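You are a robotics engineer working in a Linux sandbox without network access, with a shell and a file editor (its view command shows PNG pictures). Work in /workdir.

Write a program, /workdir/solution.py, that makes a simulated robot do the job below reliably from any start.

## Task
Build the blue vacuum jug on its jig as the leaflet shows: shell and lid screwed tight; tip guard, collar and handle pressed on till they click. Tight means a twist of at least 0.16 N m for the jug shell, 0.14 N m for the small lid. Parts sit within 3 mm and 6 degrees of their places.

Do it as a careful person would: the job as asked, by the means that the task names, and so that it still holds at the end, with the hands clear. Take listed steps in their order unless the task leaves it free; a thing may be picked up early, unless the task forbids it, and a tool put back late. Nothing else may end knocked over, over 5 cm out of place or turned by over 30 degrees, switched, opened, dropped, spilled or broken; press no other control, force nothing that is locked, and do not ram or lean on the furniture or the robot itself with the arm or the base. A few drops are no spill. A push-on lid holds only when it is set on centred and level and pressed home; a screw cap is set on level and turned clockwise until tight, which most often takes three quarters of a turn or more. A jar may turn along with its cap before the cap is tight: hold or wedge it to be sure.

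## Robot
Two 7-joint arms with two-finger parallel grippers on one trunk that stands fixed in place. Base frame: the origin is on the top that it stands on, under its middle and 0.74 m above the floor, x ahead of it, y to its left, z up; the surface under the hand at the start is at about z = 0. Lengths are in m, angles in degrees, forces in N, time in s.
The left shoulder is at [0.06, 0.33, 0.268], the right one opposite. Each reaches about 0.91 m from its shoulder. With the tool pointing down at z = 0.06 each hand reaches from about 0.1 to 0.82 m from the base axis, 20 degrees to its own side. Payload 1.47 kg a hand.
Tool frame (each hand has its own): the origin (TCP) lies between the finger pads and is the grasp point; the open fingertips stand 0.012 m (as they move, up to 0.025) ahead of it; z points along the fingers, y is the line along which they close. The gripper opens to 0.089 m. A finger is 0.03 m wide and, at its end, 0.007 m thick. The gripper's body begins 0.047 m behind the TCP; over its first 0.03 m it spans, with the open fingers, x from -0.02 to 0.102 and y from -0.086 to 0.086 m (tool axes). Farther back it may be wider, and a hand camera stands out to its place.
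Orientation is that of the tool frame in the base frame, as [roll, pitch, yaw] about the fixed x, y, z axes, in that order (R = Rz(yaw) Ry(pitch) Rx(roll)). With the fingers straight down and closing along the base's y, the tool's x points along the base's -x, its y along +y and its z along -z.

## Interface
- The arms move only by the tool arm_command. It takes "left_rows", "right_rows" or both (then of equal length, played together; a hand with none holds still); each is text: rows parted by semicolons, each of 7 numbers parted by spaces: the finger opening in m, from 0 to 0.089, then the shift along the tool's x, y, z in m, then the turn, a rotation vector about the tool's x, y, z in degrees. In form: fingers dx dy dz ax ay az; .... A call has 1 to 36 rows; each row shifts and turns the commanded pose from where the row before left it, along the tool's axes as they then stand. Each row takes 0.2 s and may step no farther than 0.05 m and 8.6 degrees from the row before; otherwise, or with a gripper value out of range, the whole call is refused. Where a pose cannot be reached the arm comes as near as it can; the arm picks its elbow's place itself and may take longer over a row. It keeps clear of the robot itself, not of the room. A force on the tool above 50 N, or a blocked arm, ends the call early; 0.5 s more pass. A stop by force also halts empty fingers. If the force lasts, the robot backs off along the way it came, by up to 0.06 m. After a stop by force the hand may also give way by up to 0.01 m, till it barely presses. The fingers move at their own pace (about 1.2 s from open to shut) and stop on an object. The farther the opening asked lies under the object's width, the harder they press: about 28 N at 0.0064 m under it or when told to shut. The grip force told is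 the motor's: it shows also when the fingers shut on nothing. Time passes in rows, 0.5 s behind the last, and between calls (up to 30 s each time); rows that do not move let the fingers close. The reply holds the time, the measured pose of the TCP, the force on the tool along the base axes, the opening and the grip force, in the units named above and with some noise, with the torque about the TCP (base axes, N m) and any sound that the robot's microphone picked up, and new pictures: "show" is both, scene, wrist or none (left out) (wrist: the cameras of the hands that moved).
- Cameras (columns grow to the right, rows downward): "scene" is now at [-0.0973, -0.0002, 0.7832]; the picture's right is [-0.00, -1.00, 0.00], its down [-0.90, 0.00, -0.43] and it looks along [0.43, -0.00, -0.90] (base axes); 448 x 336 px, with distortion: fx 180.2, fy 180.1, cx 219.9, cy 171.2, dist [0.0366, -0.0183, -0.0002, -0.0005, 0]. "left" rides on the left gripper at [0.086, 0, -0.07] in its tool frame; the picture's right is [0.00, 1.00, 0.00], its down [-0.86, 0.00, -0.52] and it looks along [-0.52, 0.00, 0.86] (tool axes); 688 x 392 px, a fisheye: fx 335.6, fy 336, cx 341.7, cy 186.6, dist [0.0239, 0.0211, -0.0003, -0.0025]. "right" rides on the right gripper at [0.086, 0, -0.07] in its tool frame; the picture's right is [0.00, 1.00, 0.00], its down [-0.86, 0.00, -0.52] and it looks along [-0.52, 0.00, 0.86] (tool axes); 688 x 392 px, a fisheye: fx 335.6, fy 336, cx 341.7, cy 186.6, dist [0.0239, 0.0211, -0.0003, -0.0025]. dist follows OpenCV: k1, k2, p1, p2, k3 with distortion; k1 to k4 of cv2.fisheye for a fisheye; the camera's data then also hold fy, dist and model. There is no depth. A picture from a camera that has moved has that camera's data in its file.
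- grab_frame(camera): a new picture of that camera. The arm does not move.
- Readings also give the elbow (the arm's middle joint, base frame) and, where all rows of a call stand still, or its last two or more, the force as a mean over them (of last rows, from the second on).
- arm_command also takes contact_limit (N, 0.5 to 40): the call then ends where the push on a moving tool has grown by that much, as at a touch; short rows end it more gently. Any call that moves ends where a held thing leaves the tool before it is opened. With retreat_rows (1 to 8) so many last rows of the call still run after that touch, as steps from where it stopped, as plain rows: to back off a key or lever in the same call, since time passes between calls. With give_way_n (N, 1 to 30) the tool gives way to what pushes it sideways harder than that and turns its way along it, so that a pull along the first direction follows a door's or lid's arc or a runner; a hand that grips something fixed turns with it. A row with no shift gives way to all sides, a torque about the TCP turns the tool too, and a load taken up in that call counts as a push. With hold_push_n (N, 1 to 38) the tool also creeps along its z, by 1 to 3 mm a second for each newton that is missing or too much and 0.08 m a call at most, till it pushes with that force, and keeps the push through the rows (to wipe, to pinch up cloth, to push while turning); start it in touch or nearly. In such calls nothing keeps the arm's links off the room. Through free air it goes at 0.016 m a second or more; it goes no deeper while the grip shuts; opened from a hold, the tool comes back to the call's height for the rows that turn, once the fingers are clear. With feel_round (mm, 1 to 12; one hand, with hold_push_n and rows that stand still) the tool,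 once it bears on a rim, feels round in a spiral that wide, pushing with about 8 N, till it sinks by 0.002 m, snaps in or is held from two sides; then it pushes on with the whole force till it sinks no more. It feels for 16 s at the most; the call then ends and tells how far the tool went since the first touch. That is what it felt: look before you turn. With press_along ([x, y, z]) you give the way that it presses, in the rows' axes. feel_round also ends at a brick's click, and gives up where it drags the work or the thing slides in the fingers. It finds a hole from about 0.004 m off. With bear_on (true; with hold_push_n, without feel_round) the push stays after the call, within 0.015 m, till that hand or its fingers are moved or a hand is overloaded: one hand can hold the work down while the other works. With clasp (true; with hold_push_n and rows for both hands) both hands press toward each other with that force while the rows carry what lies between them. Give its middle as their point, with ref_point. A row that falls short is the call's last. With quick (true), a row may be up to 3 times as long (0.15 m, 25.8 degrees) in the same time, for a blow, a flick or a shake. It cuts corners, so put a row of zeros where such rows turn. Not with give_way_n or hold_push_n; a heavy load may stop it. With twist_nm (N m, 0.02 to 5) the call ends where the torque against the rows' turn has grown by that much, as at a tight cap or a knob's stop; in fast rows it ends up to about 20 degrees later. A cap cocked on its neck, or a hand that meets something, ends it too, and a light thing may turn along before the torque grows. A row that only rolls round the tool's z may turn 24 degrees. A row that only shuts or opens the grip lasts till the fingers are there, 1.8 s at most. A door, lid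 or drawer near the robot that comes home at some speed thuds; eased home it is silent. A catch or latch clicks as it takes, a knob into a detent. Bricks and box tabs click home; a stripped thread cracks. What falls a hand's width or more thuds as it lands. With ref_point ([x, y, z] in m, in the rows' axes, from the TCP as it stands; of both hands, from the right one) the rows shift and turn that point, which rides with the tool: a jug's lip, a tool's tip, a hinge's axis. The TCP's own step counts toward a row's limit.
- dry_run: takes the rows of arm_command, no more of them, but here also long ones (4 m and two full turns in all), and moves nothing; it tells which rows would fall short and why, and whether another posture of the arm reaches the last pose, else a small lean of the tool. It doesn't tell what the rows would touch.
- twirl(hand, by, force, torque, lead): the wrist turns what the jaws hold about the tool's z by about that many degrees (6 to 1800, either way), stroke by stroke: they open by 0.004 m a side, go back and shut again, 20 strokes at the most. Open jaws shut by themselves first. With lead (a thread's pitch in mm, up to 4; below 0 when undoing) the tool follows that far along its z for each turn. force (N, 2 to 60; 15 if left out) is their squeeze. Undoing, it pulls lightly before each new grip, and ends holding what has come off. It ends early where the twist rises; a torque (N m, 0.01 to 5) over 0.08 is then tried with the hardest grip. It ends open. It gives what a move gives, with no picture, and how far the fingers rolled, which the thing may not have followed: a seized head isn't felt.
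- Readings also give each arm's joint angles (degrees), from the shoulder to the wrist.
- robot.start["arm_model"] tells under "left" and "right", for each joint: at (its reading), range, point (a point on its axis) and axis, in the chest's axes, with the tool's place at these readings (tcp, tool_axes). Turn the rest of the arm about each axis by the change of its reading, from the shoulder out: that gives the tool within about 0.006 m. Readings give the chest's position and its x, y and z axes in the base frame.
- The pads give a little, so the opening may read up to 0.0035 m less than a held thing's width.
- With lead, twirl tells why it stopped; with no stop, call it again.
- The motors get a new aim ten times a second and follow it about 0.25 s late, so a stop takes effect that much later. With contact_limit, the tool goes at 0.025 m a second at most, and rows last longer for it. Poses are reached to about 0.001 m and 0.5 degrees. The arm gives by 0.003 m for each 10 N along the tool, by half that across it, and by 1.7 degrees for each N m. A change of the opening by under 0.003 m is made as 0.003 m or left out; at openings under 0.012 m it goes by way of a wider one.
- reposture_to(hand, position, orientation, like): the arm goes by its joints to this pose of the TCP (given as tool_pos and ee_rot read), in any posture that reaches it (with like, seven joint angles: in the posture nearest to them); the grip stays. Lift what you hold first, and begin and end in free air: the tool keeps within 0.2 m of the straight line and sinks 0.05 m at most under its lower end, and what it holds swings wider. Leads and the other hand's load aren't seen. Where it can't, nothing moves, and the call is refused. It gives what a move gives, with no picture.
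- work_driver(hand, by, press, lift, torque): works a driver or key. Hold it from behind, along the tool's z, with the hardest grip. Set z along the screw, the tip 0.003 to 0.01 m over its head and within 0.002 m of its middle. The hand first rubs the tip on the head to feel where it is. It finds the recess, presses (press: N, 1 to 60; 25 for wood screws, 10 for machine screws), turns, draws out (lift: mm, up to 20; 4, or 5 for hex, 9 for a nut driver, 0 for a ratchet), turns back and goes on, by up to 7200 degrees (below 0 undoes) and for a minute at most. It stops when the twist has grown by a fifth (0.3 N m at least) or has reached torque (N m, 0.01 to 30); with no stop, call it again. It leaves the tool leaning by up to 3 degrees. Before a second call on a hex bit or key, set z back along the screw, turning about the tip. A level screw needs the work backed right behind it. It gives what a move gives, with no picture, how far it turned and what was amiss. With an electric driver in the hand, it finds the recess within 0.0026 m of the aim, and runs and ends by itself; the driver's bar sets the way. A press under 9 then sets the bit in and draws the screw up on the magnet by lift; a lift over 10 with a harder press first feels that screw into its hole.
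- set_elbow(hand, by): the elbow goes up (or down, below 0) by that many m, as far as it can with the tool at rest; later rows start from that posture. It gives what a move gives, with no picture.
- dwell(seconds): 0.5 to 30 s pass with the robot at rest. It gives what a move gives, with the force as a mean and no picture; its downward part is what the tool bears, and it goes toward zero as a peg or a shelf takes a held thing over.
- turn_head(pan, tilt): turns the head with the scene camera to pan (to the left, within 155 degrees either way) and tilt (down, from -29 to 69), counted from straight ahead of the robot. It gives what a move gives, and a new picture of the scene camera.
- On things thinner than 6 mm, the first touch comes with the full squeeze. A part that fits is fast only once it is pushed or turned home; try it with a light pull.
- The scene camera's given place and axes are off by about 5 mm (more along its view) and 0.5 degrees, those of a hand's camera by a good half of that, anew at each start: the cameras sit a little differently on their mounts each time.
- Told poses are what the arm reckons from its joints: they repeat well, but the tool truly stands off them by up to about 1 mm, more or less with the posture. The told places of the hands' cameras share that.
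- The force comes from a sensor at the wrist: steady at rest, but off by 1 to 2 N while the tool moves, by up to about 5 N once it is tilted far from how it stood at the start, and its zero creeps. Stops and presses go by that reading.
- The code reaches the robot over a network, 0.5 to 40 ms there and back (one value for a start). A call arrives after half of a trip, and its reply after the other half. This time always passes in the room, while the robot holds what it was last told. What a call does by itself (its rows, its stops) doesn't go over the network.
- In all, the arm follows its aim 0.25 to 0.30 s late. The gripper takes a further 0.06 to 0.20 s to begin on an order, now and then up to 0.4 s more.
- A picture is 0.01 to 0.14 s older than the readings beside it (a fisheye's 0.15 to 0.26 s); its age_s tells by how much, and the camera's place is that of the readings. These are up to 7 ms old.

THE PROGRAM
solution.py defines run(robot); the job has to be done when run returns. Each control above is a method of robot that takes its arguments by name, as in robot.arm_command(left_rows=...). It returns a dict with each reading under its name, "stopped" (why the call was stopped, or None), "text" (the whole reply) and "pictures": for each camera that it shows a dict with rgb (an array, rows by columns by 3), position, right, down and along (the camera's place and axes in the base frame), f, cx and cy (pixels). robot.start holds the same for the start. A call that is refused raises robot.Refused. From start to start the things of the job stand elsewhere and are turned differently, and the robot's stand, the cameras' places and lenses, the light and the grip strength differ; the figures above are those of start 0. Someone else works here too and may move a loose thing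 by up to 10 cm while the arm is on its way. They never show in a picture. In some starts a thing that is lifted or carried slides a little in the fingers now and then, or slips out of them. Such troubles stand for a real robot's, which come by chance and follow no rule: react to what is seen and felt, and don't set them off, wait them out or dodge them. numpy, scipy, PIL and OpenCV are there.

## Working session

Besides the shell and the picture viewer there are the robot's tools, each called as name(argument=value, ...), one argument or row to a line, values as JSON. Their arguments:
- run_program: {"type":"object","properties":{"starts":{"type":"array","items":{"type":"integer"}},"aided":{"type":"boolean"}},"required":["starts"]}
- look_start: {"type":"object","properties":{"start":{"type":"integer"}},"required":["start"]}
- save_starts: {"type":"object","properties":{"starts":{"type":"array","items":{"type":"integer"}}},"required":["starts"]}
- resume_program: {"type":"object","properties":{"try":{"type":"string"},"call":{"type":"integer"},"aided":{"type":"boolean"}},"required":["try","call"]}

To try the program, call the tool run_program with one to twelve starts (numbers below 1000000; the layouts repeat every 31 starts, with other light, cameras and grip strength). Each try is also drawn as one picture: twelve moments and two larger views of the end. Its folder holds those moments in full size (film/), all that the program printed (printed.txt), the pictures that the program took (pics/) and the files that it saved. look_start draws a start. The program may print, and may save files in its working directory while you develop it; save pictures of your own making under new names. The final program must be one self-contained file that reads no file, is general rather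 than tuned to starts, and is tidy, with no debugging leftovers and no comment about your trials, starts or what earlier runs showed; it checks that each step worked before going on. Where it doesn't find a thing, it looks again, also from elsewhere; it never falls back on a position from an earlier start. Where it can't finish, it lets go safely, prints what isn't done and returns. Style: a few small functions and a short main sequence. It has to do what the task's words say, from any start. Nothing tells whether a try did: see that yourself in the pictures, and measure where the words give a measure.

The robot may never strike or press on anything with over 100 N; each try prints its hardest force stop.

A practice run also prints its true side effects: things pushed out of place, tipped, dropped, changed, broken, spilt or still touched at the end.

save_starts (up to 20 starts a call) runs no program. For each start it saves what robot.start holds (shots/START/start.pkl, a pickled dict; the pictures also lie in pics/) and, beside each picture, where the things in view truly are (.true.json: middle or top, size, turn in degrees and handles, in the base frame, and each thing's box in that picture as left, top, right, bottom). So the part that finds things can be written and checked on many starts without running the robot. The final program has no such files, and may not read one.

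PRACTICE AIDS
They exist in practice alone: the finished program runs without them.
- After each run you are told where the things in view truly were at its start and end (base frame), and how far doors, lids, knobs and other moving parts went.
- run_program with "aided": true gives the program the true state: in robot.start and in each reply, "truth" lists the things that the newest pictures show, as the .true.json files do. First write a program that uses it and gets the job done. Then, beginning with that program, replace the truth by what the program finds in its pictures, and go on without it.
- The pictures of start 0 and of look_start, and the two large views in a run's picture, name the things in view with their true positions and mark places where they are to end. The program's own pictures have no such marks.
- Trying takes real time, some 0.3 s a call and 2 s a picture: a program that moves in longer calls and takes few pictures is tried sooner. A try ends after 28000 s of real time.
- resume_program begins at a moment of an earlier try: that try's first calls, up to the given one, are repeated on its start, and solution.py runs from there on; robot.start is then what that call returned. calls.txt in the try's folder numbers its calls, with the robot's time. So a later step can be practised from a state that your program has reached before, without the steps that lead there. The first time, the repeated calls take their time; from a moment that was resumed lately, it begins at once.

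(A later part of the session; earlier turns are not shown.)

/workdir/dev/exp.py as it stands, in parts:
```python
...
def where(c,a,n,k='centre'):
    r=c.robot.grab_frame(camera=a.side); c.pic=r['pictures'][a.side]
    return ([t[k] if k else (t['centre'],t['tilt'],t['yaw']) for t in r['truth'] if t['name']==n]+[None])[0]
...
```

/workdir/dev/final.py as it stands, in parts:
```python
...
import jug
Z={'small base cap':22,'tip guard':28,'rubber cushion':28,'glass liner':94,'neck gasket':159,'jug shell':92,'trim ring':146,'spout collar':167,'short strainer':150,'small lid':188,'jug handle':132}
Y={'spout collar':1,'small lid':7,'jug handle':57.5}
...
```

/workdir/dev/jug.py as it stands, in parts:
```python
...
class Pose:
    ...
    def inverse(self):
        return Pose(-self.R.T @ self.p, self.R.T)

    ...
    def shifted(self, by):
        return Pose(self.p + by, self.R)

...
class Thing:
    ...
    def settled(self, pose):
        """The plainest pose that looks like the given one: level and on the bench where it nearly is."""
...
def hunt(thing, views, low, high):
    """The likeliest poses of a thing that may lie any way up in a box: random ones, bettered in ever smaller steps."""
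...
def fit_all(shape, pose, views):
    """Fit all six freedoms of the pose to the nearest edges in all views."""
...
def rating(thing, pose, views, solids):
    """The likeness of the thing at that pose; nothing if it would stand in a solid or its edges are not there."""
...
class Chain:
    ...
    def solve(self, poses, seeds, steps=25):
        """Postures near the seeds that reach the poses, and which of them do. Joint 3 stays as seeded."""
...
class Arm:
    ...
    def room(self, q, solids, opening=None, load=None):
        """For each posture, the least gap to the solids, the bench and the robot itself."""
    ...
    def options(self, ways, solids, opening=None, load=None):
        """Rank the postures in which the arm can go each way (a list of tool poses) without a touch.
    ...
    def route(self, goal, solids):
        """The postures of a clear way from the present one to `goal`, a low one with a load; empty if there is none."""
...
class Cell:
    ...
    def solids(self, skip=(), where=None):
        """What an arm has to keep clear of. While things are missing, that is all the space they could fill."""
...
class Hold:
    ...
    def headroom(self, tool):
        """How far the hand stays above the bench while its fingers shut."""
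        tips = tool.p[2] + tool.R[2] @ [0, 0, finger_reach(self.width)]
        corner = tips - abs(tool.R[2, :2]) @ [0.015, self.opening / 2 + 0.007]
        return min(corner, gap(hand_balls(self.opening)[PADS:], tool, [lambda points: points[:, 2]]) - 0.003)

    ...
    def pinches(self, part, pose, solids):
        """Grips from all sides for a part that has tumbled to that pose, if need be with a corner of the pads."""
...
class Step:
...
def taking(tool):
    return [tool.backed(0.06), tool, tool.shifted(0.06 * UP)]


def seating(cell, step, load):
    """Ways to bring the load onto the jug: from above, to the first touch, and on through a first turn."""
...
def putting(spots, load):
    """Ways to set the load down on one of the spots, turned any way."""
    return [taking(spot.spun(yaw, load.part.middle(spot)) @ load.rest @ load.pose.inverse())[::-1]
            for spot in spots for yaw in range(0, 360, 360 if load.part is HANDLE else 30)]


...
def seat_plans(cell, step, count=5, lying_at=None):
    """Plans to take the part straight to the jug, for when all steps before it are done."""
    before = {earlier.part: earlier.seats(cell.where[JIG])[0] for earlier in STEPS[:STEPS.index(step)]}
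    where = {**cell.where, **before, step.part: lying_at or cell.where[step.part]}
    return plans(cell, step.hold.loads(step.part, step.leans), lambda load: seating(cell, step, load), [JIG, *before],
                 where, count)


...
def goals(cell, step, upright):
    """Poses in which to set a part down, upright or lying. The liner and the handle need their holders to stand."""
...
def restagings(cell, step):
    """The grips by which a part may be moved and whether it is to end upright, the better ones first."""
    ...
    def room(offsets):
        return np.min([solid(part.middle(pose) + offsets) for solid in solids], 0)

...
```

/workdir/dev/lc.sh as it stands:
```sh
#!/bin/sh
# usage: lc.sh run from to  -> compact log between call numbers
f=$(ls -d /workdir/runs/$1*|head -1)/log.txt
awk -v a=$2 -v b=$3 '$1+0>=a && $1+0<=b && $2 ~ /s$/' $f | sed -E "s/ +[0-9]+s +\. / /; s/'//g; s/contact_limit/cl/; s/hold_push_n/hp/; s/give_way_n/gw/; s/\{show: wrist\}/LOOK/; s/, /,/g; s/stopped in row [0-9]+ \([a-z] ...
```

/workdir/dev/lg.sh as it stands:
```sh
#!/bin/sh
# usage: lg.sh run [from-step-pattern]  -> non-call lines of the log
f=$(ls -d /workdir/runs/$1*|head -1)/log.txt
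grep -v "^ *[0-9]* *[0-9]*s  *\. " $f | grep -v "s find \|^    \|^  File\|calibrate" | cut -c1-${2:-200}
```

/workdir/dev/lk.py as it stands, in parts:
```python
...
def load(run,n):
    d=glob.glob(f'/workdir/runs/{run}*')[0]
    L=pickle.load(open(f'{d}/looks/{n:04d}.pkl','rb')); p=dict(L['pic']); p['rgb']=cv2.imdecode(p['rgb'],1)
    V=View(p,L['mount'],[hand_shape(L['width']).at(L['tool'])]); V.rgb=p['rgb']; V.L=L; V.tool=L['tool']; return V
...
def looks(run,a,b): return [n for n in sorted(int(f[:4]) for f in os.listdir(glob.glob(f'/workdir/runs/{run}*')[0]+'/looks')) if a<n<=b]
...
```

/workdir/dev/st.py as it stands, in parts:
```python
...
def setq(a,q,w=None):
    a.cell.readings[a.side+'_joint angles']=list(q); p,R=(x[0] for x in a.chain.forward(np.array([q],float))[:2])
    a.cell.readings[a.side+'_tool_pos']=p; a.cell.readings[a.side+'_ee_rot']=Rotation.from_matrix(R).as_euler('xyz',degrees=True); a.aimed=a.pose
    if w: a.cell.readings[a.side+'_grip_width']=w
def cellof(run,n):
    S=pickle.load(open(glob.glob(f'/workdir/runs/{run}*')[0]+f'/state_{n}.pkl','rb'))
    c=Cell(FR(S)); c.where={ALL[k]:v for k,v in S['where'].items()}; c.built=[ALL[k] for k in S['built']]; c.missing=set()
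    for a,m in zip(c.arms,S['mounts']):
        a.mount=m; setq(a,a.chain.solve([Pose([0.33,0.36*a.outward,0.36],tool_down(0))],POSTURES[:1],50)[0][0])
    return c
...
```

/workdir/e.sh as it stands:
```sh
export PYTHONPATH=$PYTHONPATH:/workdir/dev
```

View /workdir/m1.png

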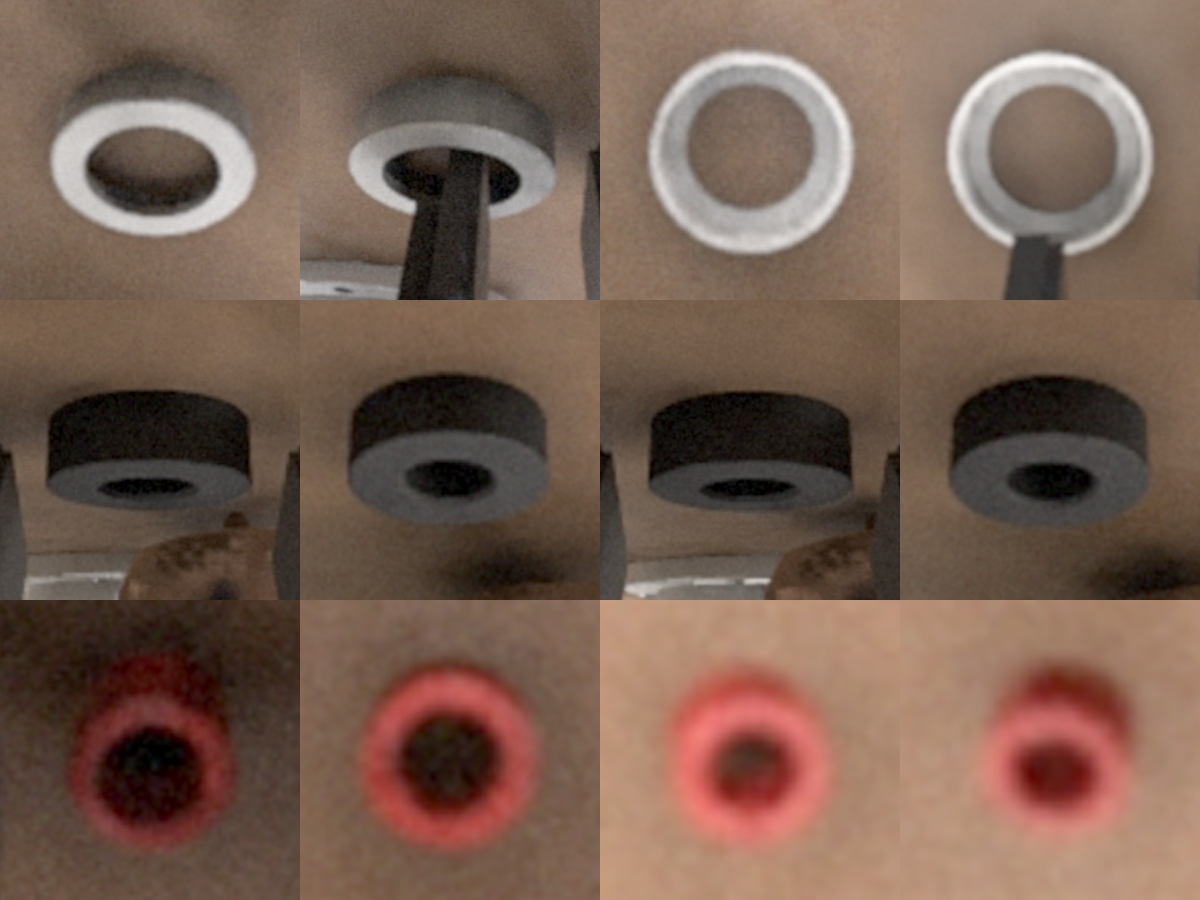

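```bash
cd /workdir && sh dev/lg.sh 059_start145 170 | grep -i "guard" | tail -14; echo; sh dev/lg.sh 064_start227 170 | grep -i "guard\|lower\|line_up\|rest" | head -32
```

```text
129  311s take tip guard right lean 20 [ 64.  28.   0. 110.  -3.  21.   7.]
134  319s close_look tip guard True [0.36, 0.88] [349.9 248.8   0. ] t0.0 y0.0 | err [-0.1 -0.2 -0.4] truth t0 y-159.0
138  323s close_look tip guard True [0.78, 0.82] [350.  248.7  -0. ] t0.0 y0.0 | err [-0.  -0.3 -0.4] truth t0 y-159.0
151  347s DROP tip guard from [ 0.468 -0.402  0.063] -> ([0.546, -0.399, 0.006], 180)

  0    0s PLAN {'collar': 'hover', 'base cap': 'travel', 'tip guard': 'travel'}
 92  358s take shell left lean 90 rest 0 0 cost 3.0 [-61. -17.   0. 155.   5.  62. -91.]
112  388s lower -0.1
115  391s restage shell True [280.  479.8   0. ] t0.0 y180.0
117  405s take strainer left lean 35 rest 0 0 cost 1.2 [ 73.  21.   0. 111.  24.  77.  31.]
138  440s lower -0.2
141  442s restage strainer True [460.  519.8   0. ] t0.0 y60.0
143  464s take base cap right lean 0 rest 0 0 cost 0.0 [  38.   61.   60.   74.  -52.   73. -141.]
168  502s PRINT base cap: the right arm finds no way to its rest
205  569s take base cap right lean 0 rest 0 0 cost 0.0 [  64.   32.    0.   97.    0.   51. -130.]
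223  599s line_up [0.92] [280.2  59.4  12. ] t0.0 y30.1 shift [ 0.2 -0.4  0. ]
225  602s lower 0.1
233  617s === STEP tip guard
233  620s take tip guard left lean 0 rest 0 0 cost 0.0 [ 41.   4.   0. 137.  -0.  38.  41.]
237  626s close_look tip guard [0.38, 0.9] [379.2  51.    0. ] t0.0 y0.0 | err [ 0.2  0.  -0.4] truth t0 y-2.0
241  632s close_look tip guard [0.59, 0.69] [378.9  50.9   0. ] t0.0 y0.0 | err [-0.1 -0.1 -0.4] truth t0 y-2.0
249  644s DROP tip guard travel [0.3   0.046 0.09 ] 0.048
249  644s PRINT tip guard: injected travel
267  671s scan tip guard at [0.28 0.06 0.04] h0.04 [0.67, 0.58, 0.57, 0.0] [293.5  50.2  22. ] t1.6 y32.6 | err [ 0.4  0.1 -0.4] truth t0 y-52.0
280  695s scan tip guard at [0.29 0.05 0.02] h0.015 [0.67, 0.67, 0.67, 0.67] [293.2  50.   22. ] t1.3 y32.6 | err [ 0.3  0.1 -0.5] truth t0 y-52.0
282  699s recover tip guard [293.3  50.1  22. ] t0.0 y41.6
282  705s PRINT moving the tip guard to a free place
282  705s take tip guard right lean 20 rest 0 0 cost 0.7 [ 48.   9.   0. 127.  25.  52.  59.]
286  712s close_look tip guard [0.54, 0.66] [293.4  49.8  22. ] t0.0 y41.6 | err [ 0.4 -0.2 -0.5] truth t0 y-52.0
290  717s close_look tip guard [0.6, 0.65] [292.4  50.1  22. ] t0.0 y41.6 | err [-0.6  0.1 -0.5] truth t0 y-52.0
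301  733s refit tip guard [0.56, 0.64, 0.66] moved [-0. -0. -0.] [-0. -0.  0.] | err [-0.   0.2  0.4] truth t0 y-33.0
304  739s lower -0.0
307  742s restage tip guard True [ 400.  -380.2    0. ] t0.0 y60.0
308  747s take tip guard right lean 0 rest 0 0 cost 0.0 [ -8. -10.   0. 153.   0.  36.   2.]
312  752s close_look tip guard [0.51, 0.84] [ 400.7 -380.1    0. ] t0.0 y60.0 | err [-0.3 -0.1 -0.5] truth t0 y-33.0
316  756s close_look tip guard [0.78, 0.76] [ 400.6 -380.2    0. ] t0.0 y60.0 | err [-0.4 -0.2 -0.5] truth t0 y-33.0
326  775s refit tip guard [0.31, 0.63, 0.62] moved [-0.1  0.2 -1.1] [-0.  0. -0.] | err [ 0.3 -0.3  1.5] truth t0 y27.0
```

```bash
cd /workdir && sh dev/lg.sh 064_start228 190 | awk '/STEP shell/{p=1} p' | head -48; echo;  sh dev/lg.sh 064_start220 190 | awk '/STEP shell/{p=1} /STEP trim/{p=0} p' | head -40
```

```text
368  838s === STEP shell
368  840s take shell right lean 0 rest 0 0 cost 0.0 [-36. -40.   0. 155.  -0.  65.   4.]
371  844s close_look shell [0.76, 0.85] [ 280.  -489.6    0. ] t0.0 y120.0 | err [ 1.  -0.6  0.2] truth t0 y-98.0
375  848s close_look shell [0.65, 0.68] [ 279.8 -489.6    0. ] t0.0 y120.0 | err [ 0.8 -0.6  0.2] truth t0 y-98.0
386  869s refit shell [0.63, 0.9, 0.9] moved [0.1 0.2 0.5] [ 0.  0. -0.] | err [0.  0.3 0.3] truth t1 y22.0
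386  869s line_up [1.0] [280.3   9.7  24. ] t0.0 y-120.2 shift [-0.  -0.3  0. ]
390  883s refit shell [0.54, 0.87, 0.87] moved [-0.2  0.2 -0.6] [ 0. -0.  0.] | err [-0.2  0.4  0.5] truth t1 y22.0
390  883s line_up [1.0] [280.6   9.7  24. ] t0.0 y-120.2 shift [ 0.4 -0.   0. ]
394  893s DROP shell hover [0.28  0.01  0.033] -0.0
394  893s PRINT shell: injected hover
414  926s scan shell at [0.28 0.01 0.1 ] h0.04 [0.42, 0.35, 0.34, 0.33] [280.8  11.2  29.9] t0.2 y74.7 | err [1.  1.1 1.1] truth t0 y23.0
432  965s scan shell at [0.28 0.01 0.03] h0.015 [0.47, 0.46, 0.46, 0.45] [280.6  10.4  29.5] t0.3 y-28.8 | err [0.8 0.6 0.6] truth t0 y23.0
435  972s recover shell [280.8  10.6  29.4] t0.0 y48.8
435  973s take shell right lean 0 rest 0 0 cost 0.0 [ 57. -12.   0. 129.  -0.  64.   8.]
439  980s close_look shell [0.3, 0.76] [279.3  11.7  29.4] t0.0 y48.8 | err [-0.7  1.7  0.6] truth t0 y23.0
443  984s close_look shell [0.27, 0.68] [280.6  11.   29.4] t0.0 y48.8 | err [0.6 1.  0.6] truth t0 y23.0
452 1023s refit shell [0.67, 0.8, 0.8] moved [-0.3  0.1 -0.1] [-0.1  0.  -0. ] | err [0.4 1.  0.8] truth t0 y64.0
452 1023s line_up [0.99] [280.3   9.4  24. ] t0.0 y89.8 shift [ 0.  -0.6  0. ]
456 1046s refit shell [0.84, 0.86, 0.86] moved [ 0. -0.  0.] [0. 0. 0.] | err [0.3 0.  0.4] truth t0 y64.0
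456 1046s line_up [1.0] [280.1  10.   24. ] t0.0 y89.8 shift [-0.2  0.6  0. ]
459 1054s lower 5.6
462 1060s lower 5.9
465 1067s lower 5.7
468 1074s lower 5.6
471 1081s lower 5.5
474 1088s lower 5.5
477 1095s lower 5.4
480 1100s lower 5.4
483 1106s lower 5.3
486 1112s lower 5.5
489 1118s lower 5.1
492 1125s lower 5.0
495 1131s lower 5.2
498 1138s lower 5.5
501 1145s lower 5.5
504 1152s lower 5.3
507 1159s lower 5.2
510 1166s lower 5.0
513 1172s lower 4.9
516 1178s lower 5.0
519 1185s lower 5.1
519 1185s PRINT shell: it stays 5 mm too high
524 1318s refit shell [0.58, 0.86, 0.86] moved [-0.1 -0.2 -0.6] [ 0.2 -0.1  0. ] | err [0.9 0.2 0.7] truth t0 y34.0
527 1329s lower 17.4
543 1354s scan shell at [0.38 0.15 0.02] h0.16 [0.55, 0.0, 0.0, 0.0] [379.6 150.7  17.7] t0.2 y124.6 | err [0.8 0.5 0.9] truth t0 y34.0
556 1376s scan shell at [0.38 0.15 0.02] h0.015 [0.52, 0.51, 0.49, 0.47] [379.8 150.5  17.4] t0.2 y119.0 | err [0.7 0.4 0.6] truth t0 y34.0
558 1380s recover shell [379.7 150.4  17.4] t0.0 y-124.4
558 1382s take shell right lean 0 rest 0 0 cost 0.0 [56. 21.  0. 90. -0. 69.  1.]

621 1250s === STEP shell
621 1251s take shell right lean 0 rest 0 0 cost 0.0 [-15. -51.   0. 160.  -0.  71.   3.]
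624 1255s close_look shell [0.79, 0.86] [ 281.2 -389.8    0. ] t0.0 y22.4 | err [ 1.2 -0.8  0.2] truth t0 y-30.0
628 1260s close_look shell [0.62, 0.62] [ 281.1 -389.9    0. ] t0.0 y22.4 | err [ 1.1 -0.9  0.2] truth t0 y-30.0
638 1278s refit shell [0.81, 0.88, 0.88] moved [-0.2  0.1  0.5] [-0.  0. -0.] | err [-0.1  1.  -0.2] truth t0 y68.0
638 1278s line_up [0.99] [230.7 109.8  24. ] t0.0 y120.2 shift [ 0.4 -0.2  0. ]
642 1292s refit shell [0.69, 0.82, 0.81] moved [-0.3  0.  -0.2] [-0.  -0.1  0. ] | err [ 0.1  0.8 -0.2] truth t0 y68.0
642 1292s line_up [1.0] [230.9 109.9  24. ] t0.0 y120.2 shift [0.2 0.1 0. ]
646 1300s DROP shell hover [0.23  0.111 0.034] -0.0
646 1300s PRINT shell: injected hover
666 1331s scan shell at [0.23 0.11 0.1 ] h0.04 [0.37, 0.35, 0.34, 0.33] [229.5 109.9  29.5] t0.4 y-1.7 | err [-0.1 -0.4  0.7] truth t0 y69.0
685 1362s scan shell at [0.23 0.11 0.03] h0.015 [0.5, 0.48, 0.47, 0.47] [229.8 110.3  29.3] t0.4 y-119.5 | err [-0.1 -0.2  0.5] truth t0 y69.0
687 1367s recover shell [229.9 109.8  29.3] t0.0 y-74.5
687 1369s take shell right lean 0 rest 0 0 cost 0.0 [ 69.   0.   0. 116.  -0.  64.   3.]
691 1375s close_look shell [0.44, 0.72] [231.3 109.6  29.3] t0.0 y-74.5 | err [ 1.3 -0.4  0.5] truth t0 y69.0
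695 1379s close_look shell [0.52, 0.67] [231.  110.4  29.3] t0.0 y-74.5 | err [1.  0.4 0.5] truth t0 y69.0
704 1419s refit shell [0.74, 0.85, 0.86] moved [-0.2 -0.2  0. ] [0.  0.1 0. ] | err [-0.3  0.6  0.6] truth t0 y83.0
704 1419s line_up [0.99] [230.7 109.6  24. ] t0.0 y-59.8 shift [ 0.4 -0.4  0. ]
708 1442s refit shell [0.83, 0.84, 0.83] moved [0. 0. 0.] [-0.  0. -0.] | err [-0.6  0.2 -0.1] truth t0 y83.0
708 1442s line_up [1.0] [230.7 110.1  24. ] t0.0 y-59.8 shift [0.  0.5 0. ]
711 1451s lower 6.1
714 1458s lower 6.5
717 1466s lower 6.4
720 1474s lower 6.0
723 1481s lower 6.2
726 1488s lower 6.4
729 1497s lower 5.9
732 1504s lower 6.2
735 1510s lower 6.1
738 1517s lower 6.2
741 1527s lower 5.8
744 1534s lower 6.0
747 1541s lower 5.7
750 1548s lower 5.5
753 1556s lower 5.7
756 1563s lower 5.5
759 1570s lower 5.6
762 1578s lower 5.7
765 1586s lower 5.5
768 1594s lower 5.8
```

```bash
cd /workdir && sh dev/lg.sh 064_start222 190 | awk '/STEP trim/{p=1} p' | head -24; echo;  sh dev/lg.sh 064_start220 190 | awk '/STEP handle/{p=1} p' | head -50;  echo;  sh dev/lg.sh 064_start221 190 | head -50
```

```text
547 1284s === STEP trim ring
547 1285s take trim ring left lean 0 rest 0 0 cost 0.0 [ 63.  29.   0. 103.   0.  48.   3.]
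552 1291s close_look trim ring [0.76, 0.83] [ 318.4 -178.7    0. ] t0.0 y0.0 | err [ 0.4 -0.7  0.1] truth t0 y105.0
556 1295s close_look trim ring [0.51, 0.7] [ 318.4 -178.4    0. ] t0.0 y0.0 | err [ 0.4 -0.4  0.1] truth t0 y105.0
565 1311s refit trim ring [0.39, 0.57, 0.5] moved [ 0.1  0.4 -0. ] [-0.  0. -0.] | err [-0.  -0.9  0.2] truth t0 y135.0
565 1311s line_up [0.9] [280.2 209.5 144. ] t0.0 y30.1 shift [0.7 0.  0. ]
569 1317s DROP trim ring hover [0.281 0.209 0.172] 0.006
569 1317s PRINT trim ring: injected hover
586 1341s scan trim ring at [0.28 0.21 0.16] h0.04 [0.59, 0.59, 0.58, 0.57] [280.7 209.7 143.8] t1.1 y-170.5 | err [ 0.6 -0.3 -0.1] truth t0 y135.0
600 1364s scan trim ring at [0.28 0.21 0.14] h0.015 [0.0, 0.0, 0.0, 0.0] [280.5 209.6 142.4] t3.1 y-168.4 | err [ 0.4 -0.4 -1.4] truth t0 y135.0
616 1386s scan trim ring at [0.28 0.21 0.02] h0.16 [0.28, 0.26, 0.25, 0.23] [321.3 212.9  52.9] t88.2 y112.9 | err [ 43.4   3.5 -93. ] truth t0 y135.0
631 1412s scan trim ring at [0.32 0.21 0.02] h0.015 [0.27, 0.26, 0.18, 0.0] [343.  224.3  33. ] t92.5 y71.7 | err [  60.8   14.3 -113.1] truth t0 y135.0
644 1432s scan trim ring at [0.36 0.06 0.02] h0.16 [0.0, 0.0, 0.0, 0.0] [289.8 145.7  28.1] t117.9 y-6.0 | err [   9.8  -66.2 -118.9] truth t0 y135.0
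658 1456s scan trim ring at [0.36 0.36 0.02] h0.16 [0.39, 0.33, 0.31, 0.0] [299.1 268.3  30.6] t100.4 y-141.3 | err [  19.1   60.4 -115.8] truth t0 y135.0
673 1481s scan trim ring at [ 0.3   0.27 -0.  ] h0.015 [0.32, 0.0, 0.0, 0.0] [303.8 269.7  33.8] t96.8 y4.4 | err [  23.8   57.6 -112.5] truth t0 y135.0
688 1503s scan trim ring at [0.12 0.06 0.02] h0.16 [0.26, 0.0, 0.0, 0.0] [-12.   30.7  36.9] t87.9 y-5.1 | err [-291.8 -177.1 -109. ] truth t0 y135.0
691 1509s scan trim ring at [-0.01  0.03  0.01] h0.015 [] None 
691 1510s scan trim ring at [0.12 0.36 0.02] h0.16 [] None 
706 1530s scan trim ring at [0.58 0.06 0.02] h0.16 [0.32, 0.0, 0.0, 0.0] [686.6  -9.2  41.7] t77.5 y80.8 | err [ 408.7 -219.2 -103.8] truth t0 y135.0
724 1560s scan trim ring at [ 0.69 -0.01  0.01] h0.015 [0.31, 0.0, 0.0, 0.0] [710.1  13.   45.1] t84.5 y99.0 | err [ 427.9 -197.  -100.7] truth t0 y135.0
741 1587s scan trim ring at [0.58 0.36 0.02] h0.16 [0.0, 0.0, 0.0, 0.0] [697.6 400.7  31.2] t102.4 y-101.3 | err [ 415.5  190.6 -115.3] truth t0 y135.0
755 1610s scan trim ring at [ 0.36 -0.25  0.02] h0.16 [0.0, 0.0, 0.0, 0.0] [ 222.2 -402.    14.5] t45.1 y-58.6 | err [ -57.9 -613.5 -130. ] truth t0 y135.0
768 1631s scan trim ring at [0.36 0.67 0.02] h0.16 [0.34, 0.32, 0.31, 0.0] [387.4 823.9  22.6] t63.1 y8.2 | err [ 107.4  615.9 -122.4] truth t0 y135.0
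775 1643s scan trim ring at [ 0.39  0.83 -0.  ] h0.015 [] None 

949 2222s === STEP handle
949 2223s take handle right lean 0 rest 0 0 cost 0.0 [ 32. -19.   0. 142.  -0.  56. 122.]
953 2229s close_look handle [0.15, 0.98] [ 365.3 -151.5    0. ] t0.0 y90.4 | err [ 0.3 -0.5  0.5] truth t0 y90.0
957 2233s close_look handle [0.8, 0.99] [ 365.1 -151.5    0. ] t0.0 y90.4 | err [ 0.1 -0.5  0.5] truth t0 y90.0
962 2242s PRINT handle: there is no way to the jig
965 2247s PRINT handle: the right hand did not get there (stopped in row 4 (right hand): the held thing left the tool; the commanded pose is now the measured one)
983 2273s scan handle at [ 0.36 -0.15  0.02] h0.16 [0.46, 0.24, 0.0, 0.0] [ 401.3 -250.   -23.2] t62.5 y166.0 | err [ 1.2 -0.6 -1.4] truth t62 y168.0
996 2295s scan handle at [ 0.35 -0.24 -0.  ] h0.015 [0.44, 0.42, 0.42, 0.4] [ 401.3 -250.9  -23.3] t62.5 y172.4 | err [ 1.4 -1.1 -1.5] truth t62 y168.0
998 2301s recover handle [ 401.3 -250.9  -22.5] t62.5 y172.4
998 2301s restage handle False [ 401.3 -250.9  -22.5] t62.5 y172.4
1001 2307s PRINT drawing the handle into the open
1005 2313s PRINT handle: the right hand did not get there (it fell short)
1021 2335s scan handle at [ 0.35 -0.24  0.02] h0.16 [0.41, 0.26, 0.19, 0.18] [ 388.9 -250.5  -23.3] t63.6 y167.8 | err [ 0.9 -1.5 -2.6] truth t62 y165.0
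1034 2357s scan handle at [ 0.34 -0.24 -0.  ] h0.015 [0.41, 0.41, 0.41, 0.41] [ 388.5 -250.8  -23.5] t62.4 y168.3 | err [ 1.1 -1.6 -1.6] truth t62 y165.0
1036 2361s recover handle [ 388.5 -250.8  -22.7] t62.4 y168.3
1036 2362s restage handle False [ 388.5 -250.8  -22.7] t62.4 y168.3
1040 2368s PRINT drawing the handle into the open
1044 2374s PRINT handle: the right hand did not get there (it fell short)
1061 2401s scan handle at [ 0.34 -0.24  0.02] h0.16 [0.55, 0.25, 0.25, 0.0] [ 388.1 -217.6    7.6] t90.3 y105.2 | err [ 0.9  0.5 -0.8] truth t90 y105.0
1074 2423s scan handle at [ 0.33 -0.23 -0.  ] h0.015 [0.57, 0.57, 0.57, 0.57] [ 388.  -217.6    6.5] t89.8 y105.3 | err [ 0.8  0.4 -1.3] truth t90 y105.0
1076 2428s recover handle [ 388.  -217.6    7.4] t89.8 y105.3
1076 2428s restage handle False [ 388.  -217.6    7.4] t89.8 y105.3
1079 2434s PRINT drawing the handle into the open
1098 2466s scan handle at [ 0.33 -0.23  0.02] h0.16 [0.54, 0.16, 0.0, 0.0] [ 368.1 -229.6    7.7] t90.3 y105.1 | err [ 0.8  0.6 -0.7] truth t90 y104.0
1111 2488s scan handle at [ 0.31 -0.24 -0.  ] h0.015 [0.57, 0.57, 0.57, 0.57] [ 368.1 -229.7    6.8] t89.9 y105.3 | err [ 0.9  0.3 -1.1] truth t90 y104.0
1113 2493s recover handle [ 368.1 -229.7    7.4] t89.9 y105.3
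1113 2494s restage handle False [ 368.1 -229.7    7.4] t89.9 y105.3
1117 2500s PRINT drawing the handle into the open
1136 2533s scan handle at [ 0.31 -0.24  0.02] h0.16 [0.55, 0.46, 0.35, 0.24] [ 347.3 -242.4    8. ] t90.5 y104.9 | err [ 1.   1.  -0.6] truth t90 y104.0
1149 2556s scan handle at [ 0.29 -0.26 -0.  ] h0.015 [0.59, 0.59, 0.59, 0.58] [ 347.1 -242.1    6.8] t89.8 y105.2 | err [ 0.9  0.9 -0.9] truth t90 y104.0
1151 2562s recover handle [ 347.1 -242.1    7.2] t89.8 y105.2
1151 2562s restage handle False [ 347.1 -242.1    7.2] t89.8 y105.2
1153 2566s PRINT handle: no arm can reach it
1153 2567s restage handle False [ 347.1 -242.1    7.2] t89.8 y105.2
1155 2569s PRINT handle: no arm can reach it
1155 2570s restage handle False [ 347.1 -242.1    7.2] t89.8 y105.2
1157 2572s PRINT handle: no arm can reach it
1157 2572s FAILED handle dev abort
1157 2572s PRINT giving up: dev
1157 2572s PRINT not done: handle, strainer, lid
1157 2572s END

  0    0s PLAN {'strainer': 'lift', 'tip guard': 'travel', 'lid': 'hover'}
 86  326s === STEP base cap
 88  332s PRINT moving the tip guard to a free place
 88  332s take tip guard left lean 35 rest 0 0 cost 1.2 [ 47. -11.   0. 156.  -2.  70.  -2.]
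 93  340s close_look tip guard [0.28, 0.75] [161.7 238.9   0. ] t0.0 y0.0 | err [-0.3 -0.1 -0.4] truth t0 y0.0
 97  345s close_look tip guard [0.35, 0.72] [160.4 239.5   0. ] t0.0 y0.0 | err [-1.6  0.5 -0.4] truth t0 y0.0
105  360s DROP tip guard travel [0.224 0.21  0.195] 0.064
105  360s restage TROUBLE injected travel [0.35, 0.72]
105  360s PRINT tip guard: injected travel
123  397s scan tip guard at [0.22 0.21 0.02] h0.16 [0.34, 0.32, 0.0, 0.0] [290.3 205.3  42. ] t108.3 y74.3 | err [244.1 -29.6  34.3] truth t0 y-51.0
138  425s scan tip guard at [0.29 0.21 0.03] h0.015 [0.0, 0.0, 0.0, 0.0] [289.2 199.5  42.8] t105.3 y83.5 | err [242.8 -36.2  35.3] truth t0 y-51.0
151  462s scan tip guard at [0.12 0.16 0.02] h0.16 [0.62, 0.62, 0.54, 0.51] [ 39.1 238.7  -0.3] t9.2 y-140.7 | err [-1.5  1.9 -0.8] truth t0 y-51.0
155  473s    REFUSED reposture_to [0.10235261192603076, 0.1895644780982855, 0.28206443079357] [ 32.  15.  60.  98. -14.  75. 133.] it found no way there; nothing moved
156  475s scan tip guard at [ 0.04  0.24 -0.  ] h0.015 [] None 
167  499s scan tip guard at [0.36 0.16 0.02] h0.16 [0.31, 0.26, 0.23, 0.0] [282.5  80.4  10.4] t88.7 y-0.2 | err [ 241.7 -150.     4.5] truth t0 y-51.0
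182  531s scan tip guard at [0.28 0.09 0.  ] h0.015 [0.31, 0.28, 0.0, 0.0] [276.   82.2   6.2] t93.6 y7.9 | err [ 235.1 -159.3   -0.1] truth t0 y-51.0
201  569s scan tip guard at [0.12 0.47 0.02] h0.16 [0.2, 0.19, 0.18, 0.17] [ 70.1 632.9   9.1] t52.3 y-63.1 
214  599s scan tip guard at [0.36 0.47 0.02] h0.16 [0.34, 0.33, 0.32, 0.31] [320.4 301.1  13.2] t129.6 y37.1 
230  628s scan tip guard at [0.32 0.31 0.  ] h0.015 [0.34, 0.33, 0.31, 0.08] [334.  294.   12.1] t107.6 y80.3 | err [298.3  57.4   4.5] truth t0 y-51.0
246  660s scan tip guard at [0.58 0.16 0.02] h0.16 [0.0, 0.0, 0.0, 0.0] [466.3 225.2   5.3] t66.9 y8.7 
262  696s scan tip guard at [ 0.12 -0.14  0.02] h0.16 [0.31, 0.27, 0.25, 0.24] [275.  -61.6   9.3] t51.3 y-102.4 | err [ 238.4 -297.6    6.8] truth t0 y-51.0
275  722s scan tip guard at [ 0.28 -0.06  0.  ] h0.015 [0.29, 0.26, 0.19, 0.0] [278.4 -59.5  14.5] t96.3 y14.8 
288  749s scan tip guard at [ 0.36 -0.14  0.02] h0.16 [0.0, 0.0, 0.0, 0.0] [326.8   6.4   9.7] t111.8 y88.8 
301  779s scan tip guard at [0.58 0.47 0.02] h0.16 [0.0, 0.0, 0.0, 0.0] [522.2 316.2   9.9] t44.7 y-175.5 
316  812s scan tip guard at [ 0.58 -0.14  0.02] h0.16 [0.0, 0.0, 0.0, 0.0] [464.1 -84.2   7.3] t66.4 y-26.4 
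336  850s scan tip guard at [ 0.12 -0.45  0.02] h0.16 [0.0, 0.0, 0.0, 0.0] [ 138.4 -615.1   28.4] t122.9 y61.9 
349  879s scan tip guard at [ 0.36 -0.45  0.02] h0.16 [0.12, 0.1, 0.06, 0.0] [ 436.  -285.6   26.1] t95.4 y-85.0 
362  908s scan tip guard at [ 0.58 -0.45  0.02] h0.16 [0.17, 0.0, 0.0, 0.0] [ 707.7 -323.9    9.9] t121.4 y-120.0 
364  914s recover tip guard [344.5 292.8   7.1] t72.4 y173.7
364  916s restage tip guard False [344.5 292.8   7.1] t72.4 y173.7
364  919s PRINT moving the cushion to a free place
364  919s take cushion left lean 35 rest 0 0 cost 1.2 [-21.  32.   0. 101.  36.  66.  48.]
369  927s close_look cushion [0.44, 0.85] [586.7 366.5   0. ] t0.0 y0.0 | err [-0.3 -0.5 -0.1] truth t0 y-42.0
374  931s close_look cushion [0.53, 0.66] [587.1 366.2   0. ] t0.0 y0.0 | err [ 0.1 -0.8 -0.1] truth t0 y-42.0
383  943s refit cushion [0.78, 0.84, 0.88] moved [-0.  0.  0.] [0. 0. 0.] | err [-1.  -0.9 -0. ] truth t0 y-102.0
386  949s lower 0.1
389  952s restage cushion True [480.  470.2   0. ] t0.0 y-60.0
391  957s restage tip guard False [344.5 292.8   7.1] t72.4 y173.7
391  961s take base cap left lean 0 rest 0 0 cost 0.0 [ 75. -28.   0. 169.  -0.  39. -15.]
395  969s close_look base cap [0.27, 0.9] [130.5  79.    0. ] t0.0 y0.0 | err [-0.5  1.   0.1] truth t0 y16.0
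399  973s close_look base cap [0.56, 0.49] [130.3  78.7   0. ] t0.0 y0.0 | err [-0.7  0.7  0.1] truth t0 y16.0
407  987s refit base cap [0.65, 0.77, 0.79] moved [-0.3  0.2  0. ] [-0. -0.  0.] | err [-0.3  0.2  0.1] truth t0 y76.0
407  987s line_up [0.79] [279.2  10.1  12. ] t0.0 y60.0 shift [-1.  -0.1  0. ]
409  990s lower -0.3
415 1003s inspect base cap True [0.8] [ 0.2  0.1 -0.3] t0.2 y0.0 | err [-0.7  0.3 -0.3] truth t0 y26.0
417 1006s === STEP tip guard
417 1013s restage tip guard False [344.5 292.8   7.1] t72.4 y173.7
419 1020s PRINT tip guard: no arm can reach it
419 1025s restage tip guard False [344.5 292.8   7.1] t72.4 y173.7
421 1030s PRINT tip guard: no arm can reach it
```

```bash
cd /workdir && . ./e.sh && cat dev/st.py; sh dev/lc.sh 064_start220 957 966 230; sh dev/lc.sh 064_start220 1001 1006 230;  sh dev/lc.sh 064_start227 158 172 200
```

```text
"""rebuild a Cell from a harness state"""
from lk import *
class FR:
    class Refused(Exception): pass
    def __init__(s,S): s.start={**pickle.load(open('/workdir/shots/0/start.pkl','rb')),'arm_model':S['model'],'chest position':S['chest']}
def setq(a,q,w=None):
    a.cell.readings[a.side+'_joint angles']=list(q); p,R=(x[0] for x in a.chain.forward(np.array([q],float))[:2])
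    a.cell.readings[a.side+'_tool_pos']=p; a.cell.readings[a.side+'_ee_rot']=Rotation.from_matrix(R).as_euler('xyz',degrees=True); a.aimed=a.pose
    if w: a.cell.readings[a.side+'_grip_width']=w
def cellof(run,n):
    S=pickle.load(open(glob.glob(f'/workdir/runs/{run}*')[0]+f'/state_{n}.pkl','rb'))
    c=Cell(FR(S)); c.where={ALL[k]:v for k,v in S['where'].items()}; c.built=[ALL[k] for k in S['built']]; c.missing=set()
    for a,m in zip(c.arms,S['mounts']):
        a.mount=m; setq(a,a.chain.solve([Pose([0.33,0.36*a.outward,0.36],tool_down(0))],POSTURES[:1],50)[0][0])
    return c
def P(p,r): return Pose(p,turn('xyz',r))
957 arm r 1 LOOK 1501.9 [0.365,-0.1414,0.1306] [180.0,-0.1,-89.7] q121.0 F [0.1,0.1,-0.2] M [-0.02,0.01,0.01] w 0.0278 0.1 
957 2233s close_look handle [0.8,0.99] [ 365.1 -151.5 0. ] t0.0 y90.4 | err [ 0.1 -0.5 0.5] truth t0 y90.0
958 arm r 1 1502.7 [0.365,-0.1414,0.1305] [180.0,-0.1,-89.7] q121.0 F [0.1,0.3,-0.3] M [-0.04,0.01,0.01] w 0.0278 0.1 
959 arm r 2 1504.3 [0.365,-0.1414,0.1305] [-179.9,-0.1,-89.7] q121.0 F [0.2,0.0,-0.3] M [-0.01,-0.01,0.0] w 0.0152 20.4 
960 arm r 1 LOOK 1505.0 [0.365,-0.1414,0.1305] [180.0,-0.1,-89.7] q121.0 F [0.3,0.1,-0.2] M [-0.03,0.0,0.01] w 0.0148 20.2 
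961 arm r 5 1506.7 [0.3645,-0.1415,0.1462] [-179.9,-0.1,-89.7] q120.9 F [0.3,0.1,-0.5] M [0.0,0.04,0.01] w 0.0148 18.9 
962 arm r 4 1508.2 [0.3644,-0.1416,0.1907] [-179.9,-0.1,-89.7] q120.6 F [-0.1,-0.1,-0.2] M [0.02,-0.01,0.01] w 0.0148 19.2 
962 2242s PRINT handle: there is no way to the jig
963 arm r 5 1511.4 [0.365,-0.1417,0.2064] [-179.9,-0.1,-89.7] q120.5 F [0.2,0.2,-0.3] M [-0.01,0.01,0.01] w 0.0148 18.8 
964 arm r 4 1512.5 [0.3646,-0.142,0.2505] [-179.8,0.0,-89.7] q120.3 F [0.2,0.2,0.2] M [-0.02,0.03,0.0] w 0.0067 0.1 [heard: thud,thud,the held thing left the tool
965 dwe r 1 {seconds: 0.5} 1513.6 [0.3645,-0.1421,0.2502] [-179.9,-0.1,-89.7] q120.3 F [0.1,0.2,0.0] M [-0.02,0.0,0.0] w 0.0067 0.0 
965 2247s PRINT handle: the right hand did not get there (the held thing left the tool
966 arm r 3 1514.7 [0.3645,-0.1421,0.2502] [-179.9,-0.1,-89.7] q120.3 F [0.1,0.1,0.0] M [0.0,0.01,0.0] w 0.0067 0.1 
1001 rep r 1 1577.4 [0.32,-0.2398,0.1193] [180.0,0.0,-179.8] q-144.8 F [0.3,-0.2,-0.4] M [0.05,0.04,0.02] w 0.0 23.1 
1001 2307s PRINT drawing the handle into the open
1002 arm r 11 {cl: 3} 1580.3 [0.3202,-0.2396,0.0692] [180.0,0.0,-180.0] q-145.4 F [0.2,0.3,0.7] M [-0.01,0.05,0.01] w 0.0 22.8 ["TOUCH
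1003 arm r 9 {hp: 3} 1582.7 [0.299,-0.2382,0.0764] [179.7,0.9,179.9] q-142.1 F [3.3,0.0,7.9] M [0.03,-0.18,-0.01] w 0.0 22.2 
1004 arm r 3 1583.8 [0.2944,-0.2394,0.0827] [179.9,0.0,-180.0] q-142.3 F [0.0,-0.1,-0.8] M [0.02,-0.01,0.01] w 0.0 22.7 
1005 dwe r 1 {seconds: 0.5} 1584.8 [0.2944,-0.2395,0.0826] [180.0,0.0,179.9] q-142.3 F [0.1,-0.1,-0.7] M [0.03,0.0,0.01] w 0.0 23.1 
1005 2313s PRINT handle: the right hand did not get there (it fell short)
1006 arm r 3 1586.0 [0.2949,-0.2392,0.0946] [179.9,0.0,179.9] q-142.4 F [0.2,0.4,-0.5] M [-0.05,0.02,0.0] w 0.0 22.6 
158 arm r 4 297.6 [0.2371,0.2947,0.0439] [180.0,0.0,-120.1] q-140.6 F [0.9,-0.7,-0.6] M [0.09,0.12,0.0] w 0.0796 16.7 
159 arm r 5 299.1 [0.2379,0.2955,0.0881] [180.0,0.0,-120.2] q-141.8 F [0.9,-0.3,-0.9] M [0.03,0.11,0.0] w 0.0796 16.5 
160 rep r 1 301.0 [0.2666,0.187,0.0809] [-172.1,4.1,175.4] q-88.9 F [-0.3,0.0,-0.5] M [0.02,-0.04,0.01] w 0.0796 16.3 
161 arm r 4 302.4 [0.2887,0.1775,0.0973] [-161.9,11.2,170.7] q-83.2 F [-0.7,-0.4,-0.2] M [0.05,-0.12,0.05] w 0.0888 0.1 
162 dwe r 1 {seconds: 2} 304.9 [0.2883,0.1775,0.0972] [-161.9,11.3,170.8] q-83.2 F [-0.6,-0.6,0.0] M [0.09,-0.09,0.05] w 0.0888 0.1 
162 495s DROP base cap travel [0.292 0.168 0.071] 0.037
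162 495s PRINT base cap: injected travel
163 arm l 3 306.1 [0.3304,0.3602,0.3715] [-180.0,0.0,-0.1] q-6.5 F [0.3,-0.5,0.2] M [0.08,0.04,-0.01] w 0.05 0.0 
164 arm l 3 308.0 [0.3302,0.3604,0.4169] [-180.0,0.0,-0.1] q-6.5 F [0.3,-0.4,0.0] M [0.06,0.04,0.0] w 0.05 0.1 
165 arm r 3 309.2 [0.2883,0.1775,0.0972] [-161.9,11.3,170.8] q-83.2 F [-0.8,-0.5,-0.3] M [0.07,-0.12,0.06] w 0.0888 0.0 
166 arm r 2 310.1 [0.2883,0.1775,0.0972] [-161.9,11.3,170.8] q-83.2 F [-0.5,-0.6,-0.3] M [0.07,-0.08,0.04] w 0.0888 0.0 
167 arm r 3 311.3 [0.2867,0.1817,0.108] [-161.9,11.2,170.8] q-83.5 F [-0.2,-0.6,0.0] M [0.08,-0.04,0.01] w 0.0888 0.0 
168 arm r 3 312.4 [0.281,0.1973,0.1506] [-161.9,11.2,170.7] q-84.7 F [-0.5,-0.2,0.2] M [0.04,-0.09,0.03] w 0.0888 0.1 
168 502s PRINT base cap: the right arm finds no way to its rest
169 arm l 3 314.7 [0.3297,0.3605,0.4279] [-180.0,0.0,-0.1] q-6.5 F [0.7,-0.4,-0.1] M [0.07,0.1,-0.01] w 0.05 0.0 
170 arm l 3 315.8 [0.3295,0.3603,0.4739] [-180.0,0.0,-0.1] q-6.4 F [0.5,-0.2,0.0] M [0.04,0.07,0.0] w 0.05 0.1 
171 rep r 1 317.0 [0.2808,0.1271,0.2013] [-162.0,11.3,170.7] q-87.9 F [-0.4,-0.5,0.1] M [0.08,-0.07,0.03] w 0.0888 0.0 
172 rep r 1 318.5 [0.4106,-0.147,0.3146] [179.2,16.3,82.9] q-47.2 F [0.8,-0.3,0.0] M [0.03,0.11,-0.03] w 0.0888 0.0 
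```

```bash
cd /workdir && . ./e.sh && ls runs/064_start220/state_* | tr '\n' ' '; cat > /tmp/d1.py <<'E'
from st import *
import time
c=cellof('064_start220',949); step=STEP_OF[HANDLE]
print({k.name:(v.p.round(3).tolist()) for k,v in c.where.items()})
pl=seat_plans(c,step)
for a,l,q in pl: print(a.side,q.round(),l.pose.yaw)
a,l,q=pl[0]
pose=c.where.pop(HANDLE)
q2=a.chain.solve([(pose@l.pose.inverse()).shifted(0.06*UP)],[q])[0][0]; setq(a,q2,0.0148); a.load=l
ways=seating(c,step,l); o=a.options(ways,c.solids([JIG,*c.built])); print([(round(x[0],1),x[2].round()) for x in o])
for x in o: print(len(a.route(x[2],c.solids())), a.room(np.array([q2,x[2]]),c.solids(),load=replace(l,swing=0.2)), a.room(np.array([q2,x[2]]),c.solids()))
E
python /tmp/d1.py
```

```text
runs/064_start220/state_280.pkl runs/064_start220/state_326.pkl runs/064_start220/state_363.pkl runs/064_start220/state_596.pkl runs/064_start220/state_621.pkl runs/064_start220/state_886.pkl runs/064_start220/state_914.pkl runs/064_start220/state_93.pkl runs/064_start220/state_949.pkl {'jig': [0.23, 0.11, 0.0], 'leaflet': [0.439, 0.123, 0.0], 'strainer': [0.29, -0.187, 0.0], 'lid': [0.374, -0.289, 0.0], 'handle stand': [0.367, -0.146, 0.0], 'handle': [0.367, -0.15, 0.0], 'cup': [0.355, 0.38, 0.0], 'base cap': [0.229, 0.11, 0.012], 'tip guard': [0.231, 0.11, 0.022], 'cushion': [0.229, 0.11, 0.022], 'liner': [0.23, 0.111, 0.026], 'gasket': [0.229, 0.111, 0.153], 'shell': [0.23, 0.11, 0.024], 'trim ring': [0.229, 0.111, 0.144], 'collar': [0.23, 0.11, 0.149]}
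right [ 32. -19.   0. 142.  -0.  56. 122.] 180.0
left [ 57.  19.   0.  98.   0.  62. -33.] 180.0
right [ 32. -19.   0. 142.  -0.  56. -58.] 0.0
left [ 57.  19.   0.  98.   0.  62. 147.] 0.0
[(np.float64(0.2), array([ 71.,   8.,   0., 103.,  -0.,  69., -19.])), (np.float64(0.7), array([ 43.,   9.,  30., 103.,  -5.,  69., -16.])), (np.float64(0.7), array([ 99.,   9., -30., 103.,   5.,  69., -23.])), (np.float64(1.1), array([ 17.,  15.,  60., 103., -14.,  70., -10.]))]
0 [0.0065 0.0139] [0.0303 0.0311]
0 [0.0065 0.0139] [0.0303 0.0311]
0 [0.0065 0.0139] [0.0303 0.0311]
0 [0.0065 0.0139] [0.0303 0.0311]
```

```bash
cd /workdir && . ./e.sh && cat > /tmp/d2.py <<'E'
from st import *
import time
c=cellof('064_start220',949); step=STEP_OF[HANDLE]
for n in (1157,1076,998):
    L=load('064_start220',looks('064_start220',0,n)[-1]).L
    V=[load('064_start220',k) for k in looks('064_start220',0,n)[-4:]]
    sc,pose=max(((rating(HANDLE,p,V,[lambda x:x[...,2]]),p) for p in [fit_all(HANDLE.shape,p,V) for p in hunt(HANDLE,V,np.array(L['truth']['jug handle']['centre'])*[1,1,0]-[.05,.05,0],np.array(L['truth']['jug handle']['centre'])*[1,1,0]+[.05,.05,.005])]),key=lambda r:r[0])
    pose=HANDLE.settled(pose); pickle.dump(pose,open(f'/tmp/h{n}.pkl','wb'))
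    c.where[HANDLE]=pose; print(n,sc,pose.p,pose.R.round(2).tolist())
    for loads,up in restagings(c,step):
        spots=goals(c,step,up)
        grips=[(l,taking(pose@l.pose.inverse())) for l in loads]; g2=[g for g in grips if g[1][1].tilt>115 and g[0].hold.headroom(g[1][1])>-MM]
        print(' loads',len(loads),len(g2),[ (round(180-w[1].tilt),round(l.pose.tilt)) for l,w in g2][:30])
        if not g2: continue
        near=c.solids([HANDLE])
        for a in c.arms:
            o=a.options([w for l,w in g2],near,g2[0][0].hold.opening); idx={i for _,i,_ in o}
            ok=[i for i in idx if a.options(putting(spots,g2[i][0]),c.solids([HANDLE,STAND]),g2[0][0].hold.opening,g2[i][0])]
            print('  ',a.side,len(idx),len(ok))
    allp=[l for l in step.spare.pinches(HANDLE,pose,c.solids([HANDLE]))]
    print(' all spare',[(round(l.rest.tilt),round(l.pose.tilt)) for l in allp][:40])
E
python /tmp/d2.py; sh dev/lg.sh 062_start1 190 >/dev/null; grep -l "moving the handle" runs/06*/printed.txt
```

```text
1157 0.5869645217976154 [ 0.3471 -0.2421  0.0071] [[-0.26, -0.0, -0.96], [0.96, -0.01, -0.26], [-0.01, -1.0, 0.01]]
 loads 2 0 []
 loads 0 0 []
 loads 4 4 [(35, 125), (55, 145), (45, 135), (35, 125)]
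   left 0 0
   right 0 0
 all spare [(80, 45), (70, 55), (60, 65), (50, 75), (40, 85), (40, 85), (40, 85), (40, 85), (30, 95), (30, 95), (30, 95), (30, 95), (20, 105), (20, 105), (10, 115), (0, 125), (0, 145), (0, 135), (0, 125), (10, 115), (20, 105), (20, 105), (30, 95), (30, 95), (30, 95), (30, 95), (40, 85), (40, 85), (40, 85), (40, 85), (50, 75), (60, 65)]
1076 0.5695139755494364 [ 0.3881 -0.2176  0.0074] [[-0.26, -0.0, -0.96], [0.96, -0.0, -0.26], [-0.0, -1.0, 0.0]]
 loads 2 0 []
 loads 0 0 []
 loads 4 4 [(35, 125), (55, 145), (45, 135), (35, 125)]
   left 0 0
   right 0 0
 all spare [(80, 45), (70, 55), (60, 65), (50, 75), (50, 75), (40, 85), (40, 85), (40, 85), (30, 95), (30, 95), (30, 95), (30, 95), (20, 105), (20, 105), (10, 115), (0, 125), (0, 145), (0, 135), (0, 125), (10, 115), (20, 105), (20, 105), (30, 95), (30, 95), (30, 95), (30, 95), (40, 85), (40, 85), (40, 85), (50, 75), (50, 75), (60, 65), (75, 55)]
998 0.4447141217038268 [ 0.4014 -0.2507 -0.0223] [[-0.46, -0.19, -0.87], [0.06, -0.98, 0.18], [-0.89, 0.03, 0.46]]
 loads 2 1 [(63, 180)]
   left 0 0
   right 0 0
 loads 0 0 []
 loads 0 0 []
 all spare []
runs/062_start176/printed.txt
```

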